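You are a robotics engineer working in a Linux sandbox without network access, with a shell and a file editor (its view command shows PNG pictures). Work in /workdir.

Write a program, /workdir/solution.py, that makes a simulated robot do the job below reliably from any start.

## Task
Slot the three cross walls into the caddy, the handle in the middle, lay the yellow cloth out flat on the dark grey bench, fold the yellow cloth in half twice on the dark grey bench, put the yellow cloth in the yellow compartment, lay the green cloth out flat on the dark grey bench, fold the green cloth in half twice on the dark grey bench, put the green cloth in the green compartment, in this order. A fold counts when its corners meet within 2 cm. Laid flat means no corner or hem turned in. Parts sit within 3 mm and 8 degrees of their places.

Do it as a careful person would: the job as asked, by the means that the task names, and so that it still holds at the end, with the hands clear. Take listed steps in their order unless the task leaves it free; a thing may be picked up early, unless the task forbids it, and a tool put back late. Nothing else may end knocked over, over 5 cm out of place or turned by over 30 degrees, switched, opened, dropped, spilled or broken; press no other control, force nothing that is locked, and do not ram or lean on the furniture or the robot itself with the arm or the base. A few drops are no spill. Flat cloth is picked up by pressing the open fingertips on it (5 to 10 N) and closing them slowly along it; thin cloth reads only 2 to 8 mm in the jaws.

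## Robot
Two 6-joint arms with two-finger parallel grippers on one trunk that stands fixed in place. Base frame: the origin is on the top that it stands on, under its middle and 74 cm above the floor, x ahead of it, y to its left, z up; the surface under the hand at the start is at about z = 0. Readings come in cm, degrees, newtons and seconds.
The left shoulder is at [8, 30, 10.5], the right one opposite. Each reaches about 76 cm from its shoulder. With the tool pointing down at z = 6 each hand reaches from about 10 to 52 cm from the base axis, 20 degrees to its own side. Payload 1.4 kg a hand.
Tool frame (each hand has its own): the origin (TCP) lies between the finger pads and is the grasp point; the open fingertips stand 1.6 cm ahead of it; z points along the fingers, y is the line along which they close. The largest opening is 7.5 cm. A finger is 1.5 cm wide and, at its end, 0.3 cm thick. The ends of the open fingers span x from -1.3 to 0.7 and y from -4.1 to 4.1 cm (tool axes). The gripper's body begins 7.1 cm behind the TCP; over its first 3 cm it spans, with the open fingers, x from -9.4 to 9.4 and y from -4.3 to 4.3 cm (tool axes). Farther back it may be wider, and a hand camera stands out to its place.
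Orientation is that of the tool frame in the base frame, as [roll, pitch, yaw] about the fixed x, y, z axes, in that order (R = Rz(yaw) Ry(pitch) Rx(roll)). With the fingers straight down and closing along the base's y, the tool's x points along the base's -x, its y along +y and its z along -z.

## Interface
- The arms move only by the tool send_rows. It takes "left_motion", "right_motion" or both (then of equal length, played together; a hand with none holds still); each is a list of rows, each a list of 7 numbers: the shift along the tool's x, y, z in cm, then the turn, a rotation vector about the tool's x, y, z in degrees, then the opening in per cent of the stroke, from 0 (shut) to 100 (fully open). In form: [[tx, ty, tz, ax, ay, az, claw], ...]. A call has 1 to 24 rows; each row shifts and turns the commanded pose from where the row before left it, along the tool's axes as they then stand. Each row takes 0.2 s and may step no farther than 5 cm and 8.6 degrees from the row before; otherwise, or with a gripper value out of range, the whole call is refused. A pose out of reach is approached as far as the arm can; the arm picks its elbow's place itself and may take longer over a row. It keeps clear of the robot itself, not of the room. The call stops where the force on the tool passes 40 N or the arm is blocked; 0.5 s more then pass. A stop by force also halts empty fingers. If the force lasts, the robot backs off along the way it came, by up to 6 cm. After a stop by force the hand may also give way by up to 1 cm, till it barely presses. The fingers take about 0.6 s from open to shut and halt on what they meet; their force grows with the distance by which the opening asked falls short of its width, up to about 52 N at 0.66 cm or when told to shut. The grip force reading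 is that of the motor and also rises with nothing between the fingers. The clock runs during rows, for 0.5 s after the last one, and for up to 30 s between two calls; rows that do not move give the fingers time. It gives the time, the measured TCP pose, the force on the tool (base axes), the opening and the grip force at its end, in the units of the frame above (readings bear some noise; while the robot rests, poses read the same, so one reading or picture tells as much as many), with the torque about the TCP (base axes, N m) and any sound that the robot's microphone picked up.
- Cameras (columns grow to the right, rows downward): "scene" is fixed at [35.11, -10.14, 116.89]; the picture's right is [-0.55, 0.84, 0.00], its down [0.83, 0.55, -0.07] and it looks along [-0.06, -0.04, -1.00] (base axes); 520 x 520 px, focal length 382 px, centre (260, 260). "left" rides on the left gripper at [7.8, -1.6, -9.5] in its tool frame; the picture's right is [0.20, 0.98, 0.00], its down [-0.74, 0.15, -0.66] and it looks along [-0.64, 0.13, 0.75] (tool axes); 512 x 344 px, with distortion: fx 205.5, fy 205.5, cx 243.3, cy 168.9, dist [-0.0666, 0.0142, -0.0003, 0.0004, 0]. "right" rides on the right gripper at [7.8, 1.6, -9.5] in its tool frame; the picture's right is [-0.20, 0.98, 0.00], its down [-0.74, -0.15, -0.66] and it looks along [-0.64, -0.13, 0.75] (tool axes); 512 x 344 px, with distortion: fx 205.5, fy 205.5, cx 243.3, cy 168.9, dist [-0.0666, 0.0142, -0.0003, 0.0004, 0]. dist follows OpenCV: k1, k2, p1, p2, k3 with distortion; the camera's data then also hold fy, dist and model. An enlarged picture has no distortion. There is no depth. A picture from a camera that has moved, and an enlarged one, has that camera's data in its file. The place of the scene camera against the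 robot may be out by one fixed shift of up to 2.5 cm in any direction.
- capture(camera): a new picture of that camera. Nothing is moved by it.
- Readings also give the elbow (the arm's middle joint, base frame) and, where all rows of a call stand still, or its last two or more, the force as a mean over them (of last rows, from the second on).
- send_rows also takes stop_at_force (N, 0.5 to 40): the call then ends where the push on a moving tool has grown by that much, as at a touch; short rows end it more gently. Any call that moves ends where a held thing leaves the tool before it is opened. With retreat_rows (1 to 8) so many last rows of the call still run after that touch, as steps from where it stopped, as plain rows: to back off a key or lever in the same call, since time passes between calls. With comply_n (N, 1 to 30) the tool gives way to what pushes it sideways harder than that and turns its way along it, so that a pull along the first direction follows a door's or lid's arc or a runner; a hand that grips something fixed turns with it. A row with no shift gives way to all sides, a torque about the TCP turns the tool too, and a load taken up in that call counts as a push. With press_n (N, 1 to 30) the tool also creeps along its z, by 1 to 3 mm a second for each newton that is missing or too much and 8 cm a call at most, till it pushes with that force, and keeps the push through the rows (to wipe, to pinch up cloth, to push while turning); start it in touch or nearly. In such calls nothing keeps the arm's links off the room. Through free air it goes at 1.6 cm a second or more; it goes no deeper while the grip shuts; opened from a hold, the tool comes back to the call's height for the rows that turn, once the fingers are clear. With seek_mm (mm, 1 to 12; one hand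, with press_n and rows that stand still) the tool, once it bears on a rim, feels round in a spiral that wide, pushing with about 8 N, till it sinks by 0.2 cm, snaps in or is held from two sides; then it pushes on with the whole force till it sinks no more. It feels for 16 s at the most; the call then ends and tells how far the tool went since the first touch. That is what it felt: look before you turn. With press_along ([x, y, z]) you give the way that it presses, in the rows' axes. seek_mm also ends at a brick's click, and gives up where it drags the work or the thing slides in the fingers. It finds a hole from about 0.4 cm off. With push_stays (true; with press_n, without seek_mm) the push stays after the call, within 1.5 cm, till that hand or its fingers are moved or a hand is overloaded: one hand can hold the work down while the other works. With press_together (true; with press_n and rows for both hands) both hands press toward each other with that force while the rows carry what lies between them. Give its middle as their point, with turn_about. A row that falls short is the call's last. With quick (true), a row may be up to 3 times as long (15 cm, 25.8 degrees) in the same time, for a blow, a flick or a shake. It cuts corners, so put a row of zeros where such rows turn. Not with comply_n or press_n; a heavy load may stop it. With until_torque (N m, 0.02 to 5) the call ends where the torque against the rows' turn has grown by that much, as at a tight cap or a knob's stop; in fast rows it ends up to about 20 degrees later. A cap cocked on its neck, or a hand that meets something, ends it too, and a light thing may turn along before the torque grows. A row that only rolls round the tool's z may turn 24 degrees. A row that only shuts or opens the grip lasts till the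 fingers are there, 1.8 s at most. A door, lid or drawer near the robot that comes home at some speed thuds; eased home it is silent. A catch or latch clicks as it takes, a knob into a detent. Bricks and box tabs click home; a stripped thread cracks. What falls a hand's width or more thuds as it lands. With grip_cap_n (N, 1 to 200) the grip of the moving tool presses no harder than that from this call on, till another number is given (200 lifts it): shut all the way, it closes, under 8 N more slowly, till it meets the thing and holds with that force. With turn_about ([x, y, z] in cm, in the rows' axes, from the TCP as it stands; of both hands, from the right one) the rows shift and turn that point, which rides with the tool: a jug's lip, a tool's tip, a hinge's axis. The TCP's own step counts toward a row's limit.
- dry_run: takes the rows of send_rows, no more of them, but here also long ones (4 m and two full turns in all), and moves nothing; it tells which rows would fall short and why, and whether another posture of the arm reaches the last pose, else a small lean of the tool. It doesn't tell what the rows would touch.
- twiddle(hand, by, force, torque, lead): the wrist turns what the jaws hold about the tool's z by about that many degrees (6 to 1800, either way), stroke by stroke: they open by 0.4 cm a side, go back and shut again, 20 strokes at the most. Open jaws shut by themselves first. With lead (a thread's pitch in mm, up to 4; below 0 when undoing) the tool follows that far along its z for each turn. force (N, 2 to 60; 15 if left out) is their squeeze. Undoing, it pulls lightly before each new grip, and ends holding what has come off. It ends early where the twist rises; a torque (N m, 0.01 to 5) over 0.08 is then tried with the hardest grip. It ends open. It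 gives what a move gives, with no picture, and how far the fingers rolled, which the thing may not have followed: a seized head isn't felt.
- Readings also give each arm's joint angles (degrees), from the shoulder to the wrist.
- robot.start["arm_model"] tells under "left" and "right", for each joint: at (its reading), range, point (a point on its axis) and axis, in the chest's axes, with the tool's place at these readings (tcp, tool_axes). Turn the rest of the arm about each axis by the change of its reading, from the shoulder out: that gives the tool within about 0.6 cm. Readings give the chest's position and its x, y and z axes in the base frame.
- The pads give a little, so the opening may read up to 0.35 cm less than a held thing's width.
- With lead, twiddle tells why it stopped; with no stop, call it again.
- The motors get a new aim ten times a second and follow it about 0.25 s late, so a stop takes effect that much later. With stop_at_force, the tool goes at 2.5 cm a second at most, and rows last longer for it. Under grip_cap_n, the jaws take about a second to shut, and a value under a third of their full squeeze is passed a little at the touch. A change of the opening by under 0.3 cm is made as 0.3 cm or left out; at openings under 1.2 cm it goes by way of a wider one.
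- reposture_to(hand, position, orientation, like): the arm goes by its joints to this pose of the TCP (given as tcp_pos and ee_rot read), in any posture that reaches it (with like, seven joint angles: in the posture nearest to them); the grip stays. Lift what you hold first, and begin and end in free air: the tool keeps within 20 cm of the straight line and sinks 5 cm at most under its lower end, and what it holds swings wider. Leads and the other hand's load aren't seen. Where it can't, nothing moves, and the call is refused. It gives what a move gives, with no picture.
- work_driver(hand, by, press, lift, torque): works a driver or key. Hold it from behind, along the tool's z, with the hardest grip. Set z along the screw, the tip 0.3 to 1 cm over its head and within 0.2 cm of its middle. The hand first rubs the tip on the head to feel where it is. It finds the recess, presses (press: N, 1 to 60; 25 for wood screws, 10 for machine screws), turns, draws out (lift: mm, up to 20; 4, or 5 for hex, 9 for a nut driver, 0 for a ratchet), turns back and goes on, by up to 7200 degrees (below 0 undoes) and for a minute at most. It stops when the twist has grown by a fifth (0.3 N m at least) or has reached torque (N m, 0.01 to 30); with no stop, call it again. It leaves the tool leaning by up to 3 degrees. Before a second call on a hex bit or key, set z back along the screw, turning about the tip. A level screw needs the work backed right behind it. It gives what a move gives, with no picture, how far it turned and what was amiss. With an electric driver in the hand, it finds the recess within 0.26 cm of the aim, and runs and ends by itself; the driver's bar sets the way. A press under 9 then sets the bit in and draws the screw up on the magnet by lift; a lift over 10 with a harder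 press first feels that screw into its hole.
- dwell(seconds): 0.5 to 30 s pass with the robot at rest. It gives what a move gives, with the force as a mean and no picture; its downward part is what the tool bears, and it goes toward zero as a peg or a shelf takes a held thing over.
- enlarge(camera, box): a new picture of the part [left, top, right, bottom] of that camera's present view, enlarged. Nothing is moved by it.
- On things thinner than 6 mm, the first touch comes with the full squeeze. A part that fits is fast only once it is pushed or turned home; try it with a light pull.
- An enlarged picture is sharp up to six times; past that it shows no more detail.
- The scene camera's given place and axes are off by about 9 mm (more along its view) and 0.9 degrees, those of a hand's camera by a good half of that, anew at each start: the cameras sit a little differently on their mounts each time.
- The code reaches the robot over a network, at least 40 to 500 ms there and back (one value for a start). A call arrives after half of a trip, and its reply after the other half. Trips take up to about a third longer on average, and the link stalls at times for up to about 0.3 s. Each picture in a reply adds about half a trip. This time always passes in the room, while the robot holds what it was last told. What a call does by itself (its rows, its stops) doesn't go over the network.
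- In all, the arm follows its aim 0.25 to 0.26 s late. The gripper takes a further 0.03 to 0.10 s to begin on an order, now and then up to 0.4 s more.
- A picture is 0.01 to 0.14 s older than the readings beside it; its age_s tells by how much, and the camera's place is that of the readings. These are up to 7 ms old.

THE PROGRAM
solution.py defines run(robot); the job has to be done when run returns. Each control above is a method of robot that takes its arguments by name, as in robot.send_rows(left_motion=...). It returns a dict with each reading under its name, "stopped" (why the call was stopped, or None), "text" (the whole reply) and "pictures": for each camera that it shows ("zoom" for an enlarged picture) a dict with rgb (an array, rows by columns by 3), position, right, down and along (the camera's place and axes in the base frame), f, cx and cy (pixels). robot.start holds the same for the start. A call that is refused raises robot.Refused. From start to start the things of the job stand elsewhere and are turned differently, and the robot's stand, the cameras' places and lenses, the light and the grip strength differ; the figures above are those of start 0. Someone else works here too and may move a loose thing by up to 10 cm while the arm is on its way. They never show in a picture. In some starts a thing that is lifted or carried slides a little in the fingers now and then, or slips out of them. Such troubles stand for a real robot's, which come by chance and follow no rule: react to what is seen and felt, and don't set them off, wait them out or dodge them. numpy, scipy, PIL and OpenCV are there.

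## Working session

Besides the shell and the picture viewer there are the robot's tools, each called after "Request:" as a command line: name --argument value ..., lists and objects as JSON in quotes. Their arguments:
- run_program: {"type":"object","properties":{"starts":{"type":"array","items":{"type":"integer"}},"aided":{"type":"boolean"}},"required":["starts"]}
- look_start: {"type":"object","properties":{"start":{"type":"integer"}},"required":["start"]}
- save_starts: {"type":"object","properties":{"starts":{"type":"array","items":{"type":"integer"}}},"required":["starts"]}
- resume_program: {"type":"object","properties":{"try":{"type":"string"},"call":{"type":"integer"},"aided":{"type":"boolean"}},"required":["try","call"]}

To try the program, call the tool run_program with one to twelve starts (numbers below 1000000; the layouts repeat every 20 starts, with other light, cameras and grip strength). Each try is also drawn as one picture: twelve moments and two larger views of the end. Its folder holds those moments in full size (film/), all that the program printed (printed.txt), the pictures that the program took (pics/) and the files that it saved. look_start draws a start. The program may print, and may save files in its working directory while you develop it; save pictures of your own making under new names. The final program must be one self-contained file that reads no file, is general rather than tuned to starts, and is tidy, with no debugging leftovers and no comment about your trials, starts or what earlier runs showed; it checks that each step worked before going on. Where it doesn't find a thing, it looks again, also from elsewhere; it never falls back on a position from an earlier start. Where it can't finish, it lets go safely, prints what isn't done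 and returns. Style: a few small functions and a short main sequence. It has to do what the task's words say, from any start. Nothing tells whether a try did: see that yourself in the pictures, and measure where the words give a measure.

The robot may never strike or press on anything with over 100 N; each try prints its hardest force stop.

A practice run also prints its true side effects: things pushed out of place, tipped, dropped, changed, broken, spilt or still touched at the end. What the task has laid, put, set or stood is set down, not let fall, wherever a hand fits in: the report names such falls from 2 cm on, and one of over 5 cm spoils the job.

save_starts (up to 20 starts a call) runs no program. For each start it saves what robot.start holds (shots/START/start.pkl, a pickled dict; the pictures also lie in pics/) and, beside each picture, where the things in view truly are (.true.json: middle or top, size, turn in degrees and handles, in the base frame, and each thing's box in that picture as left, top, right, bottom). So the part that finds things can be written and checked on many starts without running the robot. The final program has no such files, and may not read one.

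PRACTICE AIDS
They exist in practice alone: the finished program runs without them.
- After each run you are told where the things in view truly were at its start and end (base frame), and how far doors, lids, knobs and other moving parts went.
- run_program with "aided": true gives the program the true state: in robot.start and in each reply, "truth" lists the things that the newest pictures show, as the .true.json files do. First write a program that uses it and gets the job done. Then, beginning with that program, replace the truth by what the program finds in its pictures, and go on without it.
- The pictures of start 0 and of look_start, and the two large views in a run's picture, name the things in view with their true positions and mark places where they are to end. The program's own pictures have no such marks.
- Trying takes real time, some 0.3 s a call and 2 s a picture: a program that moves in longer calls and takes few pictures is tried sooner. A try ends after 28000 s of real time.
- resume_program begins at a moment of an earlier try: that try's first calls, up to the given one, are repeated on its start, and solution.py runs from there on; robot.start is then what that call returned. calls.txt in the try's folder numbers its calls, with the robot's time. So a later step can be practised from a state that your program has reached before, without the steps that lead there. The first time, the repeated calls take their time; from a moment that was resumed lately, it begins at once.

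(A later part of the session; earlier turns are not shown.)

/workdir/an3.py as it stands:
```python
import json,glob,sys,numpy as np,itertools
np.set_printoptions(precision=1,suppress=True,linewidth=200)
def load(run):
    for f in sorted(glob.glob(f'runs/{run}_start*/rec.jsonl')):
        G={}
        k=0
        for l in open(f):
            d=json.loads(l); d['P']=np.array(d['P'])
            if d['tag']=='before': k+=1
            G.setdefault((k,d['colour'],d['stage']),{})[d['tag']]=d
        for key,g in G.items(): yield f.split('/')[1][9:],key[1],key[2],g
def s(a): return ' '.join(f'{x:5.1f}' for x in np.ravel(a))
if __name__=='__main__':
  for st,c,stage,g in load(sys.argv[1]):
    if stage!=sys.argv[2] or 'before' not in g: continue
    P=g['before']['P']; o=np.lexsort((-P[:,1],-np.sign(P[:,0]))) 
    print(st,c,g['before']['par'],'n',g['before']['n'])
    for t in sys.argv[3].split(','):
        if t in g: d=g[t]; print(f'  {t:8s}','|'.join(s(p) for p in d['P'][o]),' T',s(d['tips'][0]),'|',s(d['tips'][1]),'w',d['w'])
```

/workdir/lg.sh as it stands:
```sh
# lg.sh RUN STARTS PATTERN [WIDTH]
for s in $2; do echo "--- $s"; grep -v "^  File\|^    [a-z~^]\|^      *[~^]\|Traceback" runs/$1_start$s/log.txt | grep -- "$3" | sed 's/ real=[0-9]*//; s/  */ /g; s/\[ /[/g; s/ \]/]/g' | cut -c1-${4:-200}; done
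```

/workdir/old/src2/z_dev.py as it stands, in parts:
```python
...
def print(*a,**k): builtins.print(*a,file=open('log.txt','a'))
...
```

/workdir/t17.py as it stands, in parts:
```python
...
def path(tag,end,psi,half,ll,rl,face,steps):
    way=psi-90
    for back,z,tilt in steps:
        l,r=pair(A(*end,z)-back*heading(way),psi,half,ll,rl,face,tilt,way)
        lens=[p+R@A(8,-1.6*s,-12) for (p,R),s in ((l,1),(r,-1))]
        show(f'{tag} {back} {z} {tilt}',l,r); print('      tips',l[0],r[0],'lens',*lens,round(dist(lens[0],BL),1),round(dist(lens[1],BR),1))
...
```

Request:
run_program --starts '[0,1,2,3,4,5,6,7,8,9]' --aided true

```text
start 0: the program ran to its end; ended at 755 s after 433 calls; force stops 0; side effects: none; picture: runs/051_start0/film.png
truly, at the start (base frame, cm): end wall middle [27.3, -18.4, 2.3], turned 165.0 degrees; handle wall middle [28.1, -15.3, 3.6], turned 165.0 degrees; end wall middle [28.9, -12.2, 2.3], turned 165.0 degrees; yellow cloth middle [43.2, -65.6, 0.0], its own corners [[59.5, -76.8, -2.7], [54.6, -49.3, 0.1], [26.7, -54.8, 0.1], [32.8, -82.3, 0.3]], 100% lying open; dark grey bench top [18.5, -29.0, 0.0], turned 90.0 degrees; yellow compartment top [40.4, 5.5, 0.5], turned 90.0 degrees; green cloth middle [15.8, -65.2, 0.1], its own corners [[25.3, -83.5, 0.1], [33.9, -56.8, 0.1], [7.1, -47.6, 0.1], [-1.6, -74.4, 0.1]], 100% lying open; green compartment top [21.6, 5.5, 0.5], turned 90.0 degrees; wall rest middle [28.1, -15.3, 0.8], turned 75.0 degrees; cloth caddy middle [31.0, 5.5, 2.0], turned 90.0 degrees
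truly, at the end (base frame, cm): end wall middle [49.7, 5.3, 2.3], turned -90.0 degrees; handle wall middle [30.9, 5.4, 3.6], turned -90.0 degrees; end wall middle [12.1, 5.6, 2.3], turned -90.0 degrees; yellow cloth middle [40.1, 4.9, 1.0], its own corners [[39.4, -2.8, 0.7], [40.6, -1.5, 0.7], [47.4, -1.2, 0.6], [45.4, 1.0, 2.5]], 25% lying open; dark grey bench top [18.5, -29.0, 0.0], turned 90.0 degrees; yellow compartment top [40.3, 5.4, 0.5], turned 90.0 degrees; green cloth middle [22.2, 5.4, 1.1], its own corners [[29.3, -2.4, 1.4], [27.8, -0.6, 0.7], [28.1, -1.4, 0.6], [25.9, 0.5, 2.2]], 26% lying open; green compartment top [21.5, 5.5, 0.5], turned 90.0 degrees; cloth caddy middle [30.9, 5.5, 2.0], turned 90.0 degrees; wipes carton middle [-8.0, 24.0, 5.5], turned 86.0 degrees; wall rest middle [28.5, -14.9, 0.8], turned 75.0 degrees

start 1: the program ran to its end; ended at 290 s after 171 calls; force stops 0; side effects: yellow cloth is still touched; picture: runs/051_start1/film.png
truly, at the start (base frame, cm): end wall middle [19.2, -18.5, 2.3], turned 155.0 degrees; handle wall middle [20.5, -15.6, 3.6], turned 155.0 degrees; end wall middle [21.9, -12.7, 2.3], turned 155.0 degrees; yellow cloth middle [38.9, -61.6, 0.0], its own corners [[54.2, -75.4, 0.1], [52.8, -47.3, 0.1], [24.5, -48.3, 0.1], [25.8, -76.4, 0.1]], 100% lying open; dark grey bench top [18.5, -29.0, 0.0], turned 90.0 degrees; yellow compartment top [40.4, 5.5, 0.5], turned 90.0 degrees; green cloth middle [13.1, -65.6, 0.1], its own corners [[29.8, -77.7, 0.1], [25.4, -49.9, 0.2], [-2.7, -53.9, 0.1], [1.7, -81.7, 0.1]], 100% lying open; green compartment top [21.6, 5.5, 0.5], turned 90.0 degrees; wall rest middle [20.5, -15.6, 0.8], turned 65.0 degrees; cloth caddy middle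 [31.0, 5.5, 2.0], turned 90.0 degrees
truly, at the end (base frame, cm): end wall middle [12.2, 5.5, 2.3], turned -90.0 degrees; handle wall middle [31.0, 5.5, 3.6], turned -90.0 degrees; end wall middle [49.8, 5.3, 2.3], turned -90.0 degrees; yellow cloth middle [28.0, -23.9, 1.1], its own corners [[27.3, -37.5, 6.2], [41.1, -17.4, 0.4], [17.2, -9.7, 0.1], [18.9, -37.8, 0.3]], 69% lying open; dark grey bench top [18.5, -29.0, 0.0], turned 90.0 degrees; yellow compartment top [40.4, 5.3, 0.5], turned 90.0 degrees; green cloth middle [13.1, -65.6, 0.0], its own corners [[29.8, -77.7, 0.1], [25.4, -49.9, 0.1], [-2.7, -53.9, 0.1], [1.7, -81.7, 0.1]], 100% lying open; green compartment top [21.6, 5.5, 0.5], turned 90.0 degrees; cloth caddy middle [31.0, 5.4, 2.0], turned 90.0 degrees; wall rest middle [-9.6, -38.6, 0.8], turned -46.0 degrees

start 2: the program ran to its end; ended at 267 s after 160 calls; force stops 0; side effects: yellow cloth is still touched; picture: runs/051_start2/film.png
truly, at the start (base frame, cm): end wall middle [29.9, -26.4, 2.3], turned 157.0 degrees; handle wall middle [31.1, -23.4, 3.6], turned 157.0 degrees; end wall middle [32.3, -20.5, 2.3], turned 157.0 degrees; yellow cloth middle [36.7, -59.3, 0.1], its own corners [[49.9, -75.1, 0.1], [52.5, -47.1, 0.1], [24.3, -44.0, 0.1], [21.7, -72.0, 0.3]], 100% lying open; dark grey bench top [13.5, -29.0, 0.0], turned 90.0 degrees; yellow compartment top [35.4, 5.5, 0.5], turned 90.0 degrees; green cloth middle [6.9, -61.0, 0.0], its own corners [[19.7, -77.2, 0.1], [23.0, -49.2, 0.1], [-5.1, -45.4, 0.1], [-8.4, -73.4, 0.1]], 100% lying open; green compartment top [16.6, 5.5, 0.5], turned 90.0 degrees; wall rest middle [31.1, -23.4, 0.8], turned 67.0 degrees; cloth caddy middle [26.0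, 5.5, 2.0], turned 90.0 degrees
truly, at the end (base frame, cm): end wall middle [44.8, 5.4, 2.3], turned -90.0 degrees; handle wall middle [26.0, 5.6, 3.6], turned -90.0 degrees; end wall middle [7.2, 5.4, 2.3], turned -90.0 degrees; yellow cloth middle [28.0, -24.3, 1.1], its own corners [[26.4, -37.8, 6.3], [41.7, -18.6, 0.2], [18.1, -9.4, 0.1], [18.1, -37.5, 0.3]], 69% lying open; dark grey bench top [13.5, -29.0, 0.0], turned 90.0 degrees; yellow compartment top [35.4, 5.5, 0.5], turned 90.0 degrees; green cloth middle [6.9, -61.0, 0.0], its own corners [[19.7, -77.2, 0.1], [23.0, -49.2, 0.1], [-5.1, -45.4, 0.1], [-8.4, -73.4, 0.1]], 100% lying open; cloth caddy middle [26.0, 5.5, 2.0], turned 90.0 degrees; wall rest middle [-9.6, -38.6, 0.8], turned -45.0 degrees

start 3: the program ran to its end; ended at 524 s after 297 calls; force stops 0; side effects: green cloth is still touched; picture: runs/051_start3/film.png
truly, at the start (base frame, cm): end wall middle [26.5, -19.2, 2.3], turned 162.0 degrees; handle wall middle [27.4, -16.2, 3.6], turned 162.0 degrees; end wall middle [28.4, -13.1, 2.3], turned 162.0 degrees; yellow cloth middle [43.9, -64.1, 0.0], its own corners [[55.8, -81.0, 0.1], [58.3, -53.3, -3.7], [32.8, -47.8, 0.1], [27.9, -75.6, 0.1]], 100% lying open; yellow compartment top [40.4, 5.5, 0.5], turned 90.0 degrees; green cloth middle [14.5, -67.4, 0.0], its own corners [[28.9, -82.1, 0.1], [29.3, -54.0, 0.1], [0.9, -53.2, 0.1], [0.6, -81.3, 0.1]], 100% lying open; green compartment top [21.6, 5.5, 0.5], turned 90.0 degrees; wall rest middle [27.4, -16.2, 0.8], turned 72.0 degrees; cloth caddy middle [31.0, 5.5, 2.0], turned 90.0 degrees
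truly, at the end (base frame, cm): end wall middle [49.8, 5.4, 2.3], turned -90.0 degrees; handle wall middle [31.1, 5.6, 3.6], turned -90.0 degrees; end wall middle [12.3, 5.4, 2.3], turned -90.0 degrees; yellow cloth middle [43.8, -0.4, 2.6], its own corners [[44.0, -8.1, 2.3], [50.6, -6.9, 3.8], [50.1, -7.0, 0.1], [37.8, 9.3, 0.6]], 29% lying open; dark grey bench top [18.5, -29.0, 0.0], turned 90.0 degrees; yellow compartment top [40.5, 5.5, 0.5], turned 90.0 degrees; green cloth middle [32.9, -23.1, 0.3], its own corners [[43.2, -35.9, 3.1], [46.5, -10.1, 0.1], [18.9, -9.7, 0.1], [20.1, -37.8, 0.1]], 99% lying open; green compartment top [21.7, 5.5, 0.5], turned 90.0 degrees; cloth caddy middle [31.1, 5.5, 2.0], turned 90.0 degrees

start 4: the program ran to its end; ended at 713 s after 409 calls; force stops 0; side effects: none; picture: runs/051_start4/film.png
truly, at the start (base frame, cm): end wall middle [25.0, -26.5, 2.3], turned -143.0 degrees; handle wall middle [23.1, -24.0, 3.6], turned -143.0 degrees; end wall middle [21.2, -21.4, 2.3], turned -143.0 degrees; yellow cloth middle [36.0, -59.9, 0.1], its own corners [[51.4, -73.6, 0.1], [49.8, -45.5, 0.1], [21.4, -46.7, 0.1], [23.1, -74.8, 0.3]], 100% lying open; yellow compartment top [35.4, 5.5, 0.5], turned 90.0 degrees; green cloth middle [8.8, -65.7, 0.1], its own corners [[23.9, -79.7, 0.1], [22.9, -51.7, 0.2], [-5.5, -52.2, 0.1], [-4.4, -80.3, 0.1]], 100% lying open; green compartment top [16.6, 5.5, 0.5], turned 90.0 degrees; wall rest middle [23.1, -24.0, 0.8], turned 127.0 degrees; cloth caddy middle [26.0, 5.5, 2.0], turned 90.0 degrees
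truly, at the end (base frame, cm): end wall middle [44.8, 5.9, 2.3], turned -90.0 degrees; handle wall middle [26.0, 5.6, 3.6], turned -89.0 degrees; end wall middle [7.2, 5.6, 2.3], turned -89.0 degrees; yellow cloth middle [35.3, 5.8, 1.0], its own corners [[42.7, -0.6, 1.7], [42.4, -0.3, 0.7], [41.4, -1.9, 0.6], [41.6, 1.6, 1.8]], 27% lying open; dark grey bench top [13.5, -29.0, 0.0], turned 90.0 degrees; yellow compartment top [35.4, 5.8, 0.5], turned 91.0 degrees; green cloth middle [16.1, 3.4, 1.6], its own corners [[18.0, -3.0, 5.2], [15.1, -3.6, 1.4], [12.0, -3.2, 0.6], [21.0, -2.5, 3.1]], 31% lying open; green compartment top [16.6, 5.6, 0.5], turned 91.0 degrees; cloth caddy middle [26.0, 5.7, 2.0], turned 91.0 degrees; wall rest middle [22.8, -24.0, 0.8], turned 128.0 degrees; wipes carton middle [-13.0, 24.0, 5.5], turned 86.0 degrees

start 5: the program ran to its end; ended at 747 s after 432 calls; force stops 0; side effects: none; picture: runs/051_start5/film.png
truly, at the start (base frame, cm): end wall middle [32.7, -21.4, 2.3], turned -143.0 degrees; handle wall middle [30.7, -18.9, 3.6], turned -143.0 degrees; end wall middle [28.8, -16.3, 2.3], turned -143.0 degrees; yellow cloth middle [34.2, -58.8, 0.0], its own corners [[49.8, -72.3, 0.1], [47.8, -44.3, 0.1], [19.5, -45.8, 0.1], [21.5, -73.8, 0.1]], 100% lying open; dark grey bench top [13.5, -29.0, 0.0], turned 90.0 degrees; yellow compartment top [35.4, 5.5, 0.5], turned 90.0 degrees; green cloth middle [7.6, -63.2, 0.1], its own corners [[24.2, -75.3, 0.1], [19.9, -47.5, 0.2], [-8.2, -51.5, 0.1], [-3.8, -79.3, 0.1]], 100% lying open; green compartment top [16.6, 5.5, 0.5], turned 90.0 degrees; wall rest middle [30.7, -18.9, 0.8], turned 127.0 degrees; cloth caddy middle [26.0, 5.5, 2.0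], turned 90.0 degrees
truly, at the end (base frame, cm): end wall middle [44.8, 5.6, 2.3], turned -90.0 degrees; handle wall middle [26.0, 5.5, 3.6], turned -90.0 degrees; end wall middle [7.3, 5.6, 2.3], turned -90.0 degrees; yellow cloth middle [36.5, 7.2, 1.1], its own corners [[43.2, 0.1, 0.7], [43.1, 0.8, 0.7], [43.4, 0.7, 0.6], [42.5, 1.4, 1.0]], 25% lying open; dark grey bench top [13.5, -29.0, 0.0], turned 90.0 degrees; yellow compartment top [35.4, 5.6, 0.5], turned 90.0 degrees; green cloth middle [16.7, 3.7, 1.3], its own corners [[19.0, -3.5, 4.7], [22.2, -3.5, 3.4], [21.9, -3.6, 3.7], [22.0, 7.2, 0.7]], 28% lying open; green compartment top [16.6, 5.5, 0.5], turned 90.0 degrees; cloth caddy middle [26.0, 5.6, 2.0], turned 90.0 degrees; wall rest middle [30.4, -18.4, 0.8], turned 126.0 degrees; wipes carton middle [-13.0, 24.0, 5.5], turned 86.0 degrees

start 6: the program ran to its end; ended at 772 s after 439 calls; force stops 0; side effects: none; picture: runs/051_start6/film.png
truly, at the start (base frame, cm): end wall middle [26.0, -22.8, 2.3], turned 165.0 degrees; handle wall middle [26.8, -19.7, 3.6], turned 165.0 degrees; end wall middle [27.6, -16.6, 2.3], turned 165.0 degrees; yellow cloth middle [35.5, -66.4, 0.0], its own corners [[47.2, -83.4, 0.1], [52.4, -55.7, 0.1], [24.5, -50.1, 0.1], [19.4, -77.7, 0.1]], 100% lying open; dark grey bench top [13.5, -29.0, 0.0], turned 90.0 degrees; yellow compartment top [35.4, 5.5, 0.5], turned 90.0 degrees; green cloth middle [9.3, -65.5, 0.1], its own corners [[21.0, -82.5, 0.1], [26.2, -54.8, 0.1], [-1.6, -49.2, 0.1], [-6.8, -76.8, 0.1]], 100% lying open; green compartment top [16.6, 5.5, 0.5], turned 90.0 degrees; wall rest middle [26.8, -19.7, 0.8], turned 75.0 degrees; cloth caddy middle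 [26.0, 5.5, 2.0], turned 90.0 degrees
truly, at the end (base frame, cm): end wall middle [44.7, 5.4, 2.3], turned -90.0 degrees; handle wall middle [25.9, 5.4, 3.6], turned -90.0 degrees; end wall middle [7.1, 5.5, 2.3], turned -90.0 degrees; yellow cloth middle [35.8, 6.6, 1.1], its own corners [[41.5, -1.8, 1.1], [41.6, -0.2, 0.7], [41.6, -0.2, 0.6], [40.1, 0.4, 2.6]], 27% lying open; dark grey bench top [13.5, -29.0, 0.0], turned 90.0 degrees; yellow compartment top [35.3, 5.5, 0.5], turned 90.0 degrees; green cloth middle [17.5, 4.3, 1.0], its own corners [[24.1, -1.5, 1.2], [24.5, -2.8, 0.8], [24.4, -3.0, 0.6], [22.6, -0.2, 1.3]], 28% lying open; green compartment top [16.5, 5.5, 0.5], turned 90.0 degrees; cloth caddy middle [25.9, 5.5, 2.0], turned 90.0 degrees; wall rest middle [27.2, -19.5, 0.8], turned 75.0 degrees

start 7: the program ran to its end; ended at 371 s after 220 calls; force stops 0; side effects: yellow cloth is still touched; picture: runs/051_start7/film.png
truly, at the start (base frame, cm): end wall middle [27.3, -17.7, 2.3], turned -145.0 degrees; handle wall middle [25.5, -15.1, 3.6], turned -145.0 degrees; end wall middle [23.7, -12.5, 2.3], turned -145.0 degrees; yellow cloth middle [35.9, -66.9, 0.1], its own corners [[48.9, -82.9, 0.1], [51.8, -54.9, 0.1], [23.7, -51.5, 0.1], [20.8, -79.5, 0.3]], 100% lying open; dark grey bench top [13.5, -29.0, 0.0], turned 90.0 degrees; yellow compartment top [35.4, 5.5, 0.5], turned 90.0 degrees; green cloth middle [10.4, -60.7, 0.1], its own corners [[24.0, -76.2, 0.1], [25.9, -48.1, 0.1], [-2.4, -45.8, 0.1], [-4.2, -73.8, 0.1]], 100% lying open; green compartment top [16.6, 5.5, 0.5], turned 90.0 degrees; wall rest middle [25.5, -15.1, 0.8], turned 125.0 degrees; cloth caddy middle [26.0, 5.5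, 2.0], turned 90.0 degrees
truly, at the end (base frame, cm): end wall middle [7.2, 5.6, 2.3], turned -90.0 degrees; handle wall middle [25.9, 5.5, 3.6], turned -90.0 degrees; end wall middle [44.7, 5.5, 2.3], turned -90.0 degrees; yellow cloth middle [32.9, -17.7, 0.5], its own corners [[41.9, -21.3, 4.8], [20.5, -18.3, 0.3], [19.2, -23.4, 0.1], [45.2, -22.3, 1.2]], 46% lying open; dark grey bench top [13.5, -29.0, 0.0], turned 90.0 degrees; yellow compartment top [35.3, 5.5, 0.5], turned 90.0 degrees; green cloth middle [10.4, -60.6, 0.0], its own corners [[24.1, -76.0, 0.1], [25.7, -47.9, 0.1], [-2.4, -45.8, 0.1], [-4.2, -73.9, 0.1]], 100% lying open; green compartment top [16.5, 5.5, 0.5], turned 90.0 degrees; cloth caddy middle [25.9, 5.5, 2.0], turned 90.0 degrees

start 8: the program ran to its end; ended at 786 s after 419 calls; force stops 0; side effects: none; picture: runs/051_start8/film.png
truly, at the start (base frame, cm): end wall middle [22.8, -17.9, 2.3], turned -157.0 degrees; handle wall middle [21.5, -15.0, 3.6], turned -157.0 degrees; end wall middle [20.3, -12.0, 2.3], turned -157.0 degrees; yellow cloth middle [38.1, -58.9, 0.0], its own corners [[50.6, -75.3, 0.1], [53.5, -47.5, -2.2], [26.4, -43.1, 0.1], [22.6, -71.0, 0.1]], 100% lying open; dark grey bench top [13.5, -29.0, 0.0], turned 90.0 degrees; yellow compartment top [35.4, 5.5, 0.5], turned 90.0 degrees; green cloth middle [11.3, -68.4, 0.1], its own corners [[24.4, -84.3, 0.1], [27.2, -56.3, 0.1], [-1.0, -53.1, 0.1], [-3.7, -81.1, 0.1]], 100% lying open; green compartment top [16.6, 5.5, 0.5], turned 90.0 degrees; wall rest middle [21.5, -15.0, 0.8], turned 113.0 degrees; cloth caddy middle [26.0, 5.5, 2.0], turned 90.0 degrees
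truly, at the end (base frame, cm): end wall middle [7.2, 5.4, 2.3], turned -90.0 degrees; handle wall middle [26.0, 5.1, 4.1], turned -90.0 degrees; end wall middle [44.8, 5.4, 2.3], turned -90.0 degrees; yellow cloth middle [34.1, 3.7, 1.3], its own corners [[32.4, -3.5, 3.4], [34.0, -3.7, 2.1], [38.8, -3.7, 1.8], [31.1, 12.3, 1.0]], 23% lying open; dark grey bench top [13.5, -29.0, 0.0], turned 90.0 degrees; yellow compartment top [35.4, 5.5, 0.5], turned 90.0 degrees; green cloth middle [17.3, 5.0, 1.2], its own corners [[16.0, -2.2, 1.2], [18.3, -2.1, 1.0], [20.9, -3.7, 2.0], [20.4, 2.6, 1.5]], 24% lying open; green compartment top [16.6, 5.5, 0.5], turned 90.0 degrees; cloth caddy middle [26.0, 5.5, 2.0], turned 90.0 degrees; wall rest middle [21.0, -15.1, 0.8], turned 113.0 degrees

start 9: the program ran to its end; ended at 810 s after 451 calls; force stops 0; side effects: none; picture: runs/051_start9/film.png
truly, at the start (base frame, cm): end wall middle [23.6, -17.8, 2.3], turned -176.0 degrees; handle wall middle [23.4, -14.6, 3.6], turned -176.0 degrees; end wall middle [23.2, -11.4, 2.3], turned -176.0 degrees; yellow cloth middle [38.0, -60.6, 0.0], its own corners [[48.3, -78.5, 0.1], [53.4, -51.4, -3.7], [28.5, -43.4, 0.1], [21.0, -70.5, 0.1]], 100% lying open; dark grey bench top [13.5, -29.0, 0.0], turned 90.0 degrees; yellow compartment top [35.4, 5.5, 0.5], turned 90.0 degrees; green cloth middle [13.1, -61.0, 0.1], its own corners [[27.7, -75.6, 0.1], [27.8, -47.5, 0.2], [-0.6, -46.9, 0.1], [-0.7, -75.0, 0.1]], 100% lying open; green compartment top [16.6, 5.5, 0.5], turned 90.0 degrees; wall rest middle [23.4, -14.6, 0.8], turned 94.0 degrees; cloth caddy middle [26.0, 5.5, 2.0], turned 90.0 degrees
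truly, at the end (base frame, cm): end wall middle [44.8, 5.5, 2.3], turned -90.0 degrees; handle wall middle [26.0, 5.6, 3.6], turned -90.0 degrees; end wall middle [7.2, 5.4, 2.3], turned -90.0 degrees; yellow cloth middle [34.9, 5.6, 1.2], its own corners [[40.6, -2.6, 1.9], [40.1, -0.8, 0.6], [40.9, -0.5, 0.6], [31.9, 8.4, 1.7]], 26% lying open; dark grey bench top [13.5, -29.0, 0.0], turned 90.0 degrees; yellow compartment top [35.3, 5.5, 0.5], turned 90.0 degrees; green cloth middle [16.6, 5.2, 1.2], its own corners [[17.0, -1.3, 0.8], [18.8, -1.1, 3.3], [21.1, -3.1, 0.6], [16.5, 9.0, 1.3]], 24% lying open; green compartment top [16.5, 5.5, 0.5], turned 90.0 degrees; cloth caddy middle [25.9, 5.5, 2.0], turned 90.0 degrees; wall rest middle [23.6, -14.6, 0.8], turned 94.0 degrees
```

```bash
cd /workdir; cat > an4.py <<'E'
from an3 import *
for stage in ('once','twice'):
  print(stage,'st col low tilt back grip inset | w | moved corner rel. tips at down: opened, swept, done(dx,dz) | err(x,y) vs static')
  for st,c,sg,g in load(sys.argv[1]):
    if sg!=stage or 'pinched' not in g: continue
    P=g['before']['P']; far=[i for i in np.argsort(-P[:,0])[:2]]; near=[i for i in np.argsort(-P[:,0])[2:]]
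    key=(lambda i:-P[i,1]) if stage=='once' else (lambda i:0)
    far.sort(key=key); near.sort(key=key)
    par=g['before']['par']; line=f"{st:>2s} {c[0]} "+' '.join(f'{v:g}' for v in par.values())
    line=line.ljust(26)+f"w{g['pinched']['w'][0]:.2f} {g['pinched']['w'][1]:.2f}"
    if stage=='twice':
        line+=f" F1 {np.linalg.norm(P[far[0]]-P[far[1]]):.1f} {np.linalg.norm(P[near[0]]-P[near[1]]):.1f}"
    if 'done' in g:
        line+=f" >{g['down']['w'][1]:.2f}"
        for k,i in enumerate(far):
            T=g['down']['tips'][k if stage=='once' else 1]
            line+=' |'+','.join(f"{g[t]['P'][i,0]-T[0]:5.1f}{g[t]['P'][i,2]:4.1f}" for t in ('opened','swept','done'))
            Q=g['done']['P']; e=Q[i]-(Q[near[k]] if stage=='once' else Q[near].mean(0)); line+=f" e{e[0]:5.1f}{e[1]:5.1f}"
    print(line)
E
python3 an4.py 051; bash lg.sh 051 8 "released\|sunk" 120 | head -5
```

```text
once st col low tilt back grip inset | w | moved corner rel. tips at down: opened, swept, done(dx,dz) | err(x,y) vs static
 0 y 1.8 0 0 0.6 2.5      w0.18 0.19 >0.19 |  1.8 0.6,  1.8 0.6, -1.8 0.9 e  5.8 -0.1 |  1.7 0.4,  1.7 0.4, -1.7 0.2 e  4.4  0.0
 0 g 0.8 0 1 2.5 1.5      w0.23 0.23 >0.23 |  2.7 2.2,  2.7 2.2, -4.1 1.0 e  0.1 -0.8 |  3.6 3.1,  3.6 3.1, -4.6 0.6 e -1.0  0.3
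 1 y 0.8 -12 1 0.6 1.5    w0.00 0.24
 2 y 0.8 -12 1 0.6 1.5    w0.00 0.17
 3 y 1.8 -12 0 2.5 2.5    w0.18 0.18 >0.18 |  3.1 0.2,  3.1 0.2, -1.9 0.5 e -0.9 -3.8 |  1.3 0.1,  1.3 0.1, -2.1 0.3 e  3.4 -3.1
 3 g 1.8 -12 1 2.5 1.5    w0.00 0.24
 4 y 0.8 -12 0 0.6 2.5    w0.24 0.20 >0.20 |  2.1 0.8,  2.1 0.8, -3.5 1.8 e  0.3 -0.7 | -0.3 1.1, -0.3 1.1, -5.3 0.4 e -1.0  0.5
 4 g 0.8 -12 1 0.6 1.5    w0.17 0.17 >0.17 |  2.4 0.3,  2.4 0.3, -5.5 1.8 e -0.4 -0.6 |  1.8 0.2,  1.8 0.2, -6.7 0.9 e -2.3  0.5
 5 y 0.8 0 1 0.6 2.5      w0.20 0.20 >0.20 |  1.8 0.5,  1.8 0.5, -3.0 1.8 e  1.3 -0.4 |  2.4 0.4,  2.4 0.4, -3.9 1.8 e -0.1  0.4
 5 g 0.8 0 0 2.5 2.5      w0.20 0.20 >0.20 | -2.2 1.8, -2.2 1.8, -4.2 0.2 e  1.1 -1.0 | -1.8 2.6, -1.8 2.6, -3.8 0.3 e -1.5 -0.1
 6 y 0.8 -12 1 0.6 2.5    w0.18 0.20 >0.20 |  1.3 1.1,  1.3 1.1,  0.9 0.6 e -0.2 -0.4 |  2.8 2.9,  2.8 2.9, -4.6 0.6 e -1.1  0.6
 6 g 0.8 0 0 2.5 1.5      w0.22 0.22 >0.22 |  2.1 0.5,  2.1 0.5, -3.3 1.9 e  1.0 -0.4 |  2.1 0.3,  2.1 0.3, -5.1 1.2 e -1.6  0.7
 7 y 1.8 0 1 2.5 2.5      w0.20 0.19 >0.19 |  1.0 1.0,  1.0 1.0, -1.8 0.3 e  4.3 -0.4 |  1.5 0.3,  1.5 0.3, -2.5 0.2 e  3.0 -0.1
 8 y 0.8 -12 1 0.6 2.5    w0.17 0.18 >0.18 |  3.1 0.7,  3.1 0.7, -1.1 1.2 e  4.5 -1.7 |  2.4 0.1,  2.4 0.1, -2.3 0.2 e  3.7 -1.1
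 8 g 0.8 0 1 0.6 2.5      w0.23 0.20 >0.20 |  2.1 0.7,  2.1 0.7, -1.8 0.5 e  0.8 -3.2 |  2.3 0.2,  2.3 0.2,  2.3 0.4 e  6.0 -2.1
 9 y 0.8 0 0 0.6 2.5      w0.16 0.16 >0.16 |  2.2 0.6,  2.2 0.6, -3.8 1.2 e -0.0 -0.3 |  0.4 1.5,  0.4 1.5, -5.8 0.1 e -2.3  1.7
 9 g 1.8 0 0 2.5 2.5      w0.16 0.16 >0.16 |  1.8 1.2,  1.8 1.2, -1.9 1.6 e  4.7 -0.1 |  1.3 1.1,  1.3 1.1, -0.6 1.6 e  3.5  0.5
twice st col low tilt back grip inset | w | moved corner rel. tips at down: opened, swept, done(dx,dz) | err(x,y) vs static
 0 y 0.8 -12 1 0.6 2.4    w0.23 0.23 F1 4.3 6.1 >0.22 | -3.8 0.1, -3.8 0.1, -7.4 0.1 e -2.6  3.3 |  1.9 0.3,  1.9 0.3, -3.4 1.9 e  1.4 -1.5
 0 g 0.8 -12 1 2.5 2.4    w0.28 0.32 F1 1.2 1.1 >0.30 |  1.8 2.1,  1.8 2.1, -4.8 1.7 e  1.3  1.4 |  2.0 1.2,  2.0 1.2, -7.6 0.3 e -1.4 -2.6
 3 y 0.8 -12 1 0.6 7      w1.35 0.18 F1 4.7 3.9 >0.18 | -3.4 0.3, -3.4 0.3, -7.3 0.3 e -2.1  5.9 | 14.2 0.1, 14.2 0.1,  8.5 0.1 e 13.7 15.8
 4 y 1.8 -12 1 0.6 7      w1.53 0.20 F1 1.0 1.8 >0.20 |  0.7 0.5,  0.7 0.5, -5.0 1.4 e  0.7  1.6 |  0.6 0.1,  0.6 0.1, -7.1 1.4 e -1.4  0.2
 4 g 0.8 -12 0 2.5 2.4    w0.17 0.17 F1 2.4 1.8 >0.17 |  4.2 3.3,  4.2 3.3, 10.4 0.1 e 16.9 -8.0 |  1.1 2.1,  1.1 2.1,  7.1 0.1 e 13.5-19.4
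 5 y 1.8 0 1 2.5 7        w1.48 0.25 F1 1.7 1.9 >0.25 |  1.6 0.5,  1.6 0.5, -5.3 0.9 e  0.0  0.5 |  0.2 1.5,  0.2 1.5, -6.5 0.5 e -1.1 -0.1
 5 g 1.8 0 1 0.6 7        w1.50 0.25 F1 1.4 1.5 >0.20 |  2.3 1.7,  2.3 1.7, -4.7 1.7 e -0.5  0.8 |  8.5 0.2,  8.5 0.2,  8.5 0.2 e 12.7  1.1
 6 y 1.8 0 0 0.6 5        w1.46 0.27 F1 1.4 0.7 >0.27 |  3.3 1.0,  3.3 1.0, -4.2 3.4 e  0.1  4.2 |  2.8 2.1,  2.8 2.1, -7.7 0.1 e -3.4  1.0
 6 g 0.8 0 0 2.5 7        w1.46 0.29 F1 2.1 1.8 >0.29 |  0.1 4.0,  0.1 4.0, -3.7 1.1 e  1.2  0.8 | -0.6 3.3, -0.6 3.3, -5.1 1.2 e -0.2  0.1
 7 y 1.8 -12 1 2.5 2.4    w0.00 0.19 F1 3.0 4.9
 8 y 0.8 -12 1 0.6 5      w1.46 0.44 F1 4.0 5.2 >0.23 |  1.9 2.9,  1.9 2.9, -5.3 0.3 e -0.3  3.9 | 13.6 1.2, 13.6 1.2,  9.5 2.0 e 14.6  7.8
 8 g 0.8 -12 1 2.5 7      w1.53 0.18 F1 6.4 3.6 >0.20 |  4.7 3.0,  4.7 3.0, -4.3 0.9 e -1.3  6.3 | 12.6 0.1, 12.6 0.1, 11.7 0.1 e 14.7 10.9
 9 y 0.8 -12 1 2.5 2.4    w0.36 0.20 F1 2.9 1.0 >0.20 |  2.9 0.5,  2.9 0.5,  2.5 0.9 e  5.7 12.0 |  0.7 0.3,  0.7 0.3, -4.5 2.6 e -1.4  0.7
 9 g 0.8 -12 1 0.6 7      w1.44 0.88 F1 3.8 5.7 >0.84 |  6.7 1.9,  6.7 1.9,  5.9 1.3 e 10.5  5.4 | -4.6 0.6, -4.6 0.6, -5.0 0.3 e -0.4  3.0
--- 8
 sunk 0.28 0.12 [-0.41 -0. 0.2] true [0. -0.4 0.5] yaw 0 tilt 3 z [0.5, 7.8] caddy [26.0, 5.5] 90.0
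 released [0. -0.4 0.5] yaw 0 tilt 3 z [0.5, 7.8] caddy [26.0, 5.5] 90.0
 sunk -0.02 0.15 [-0.08 0.01 0.07] true [-0. -0.1 0.05] yaw 0 tilt 0 z [0.5, 4.0] caddy [26.0, 5.5] 90.0
 released [-0. -0.1 0.05] yaw 0 tilt 0 z [0.5, 4.0] caddy [26.0, 5.5] 90.0
```

```bash
cd /workdir && cat > pics.py <<'E'
# pics.py RUN stage tag offset(s) : montage of kept pictures at record n+offset
from an3 import *
import cv2,os
run,stage,tag=sys.argv[1:4]; pat=sys.argv[4]; cols=int(sys.argv[5]); sc=float(sys.argv[6]); only=sys.argv[7].split(',') if len(sys.argv)>7 else None
ims=[]
for st,c,sg,g in load(run):
    if sg!=stage or tag not in g or (only and st+c[0] not in only): continue
    for p in pat.split(','):
        fs=[f for f in sorted(glob.glob(f'runs/{run}_start{st}/k*{p}.jpg')) if int(os.path.basename(f)[1:4])<=g[tag]['n']]
        im=cv2.resize(cv2.imread(fs[-1]),None,fx=sc,fy=sc,interpolation=cv2.INTER_AREA); cv2.putText(im,st+c[0],(3,14),0,.5,(255,0,255),1); ims.append(im)
h,w=max(i.shape[0] for i in ims),max(i.shape[1] for i in ims)
M=np.zeros(((len(ims)+cols-1)//cols*h,cols*w,3),np.uint8)
for k,i in enumerate(ims): M[k//cols*h:k//cols*h+i.shape[0],k%cols*w:k%cols*w+i.shape[1]]=i
cv2.imwrite('v/m.png',M)
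E
python3 pics.py 051 once done c 5 0.75; python3 -c "import mujoco" 2>&1 | tail -1
```

```text
(no output)
```

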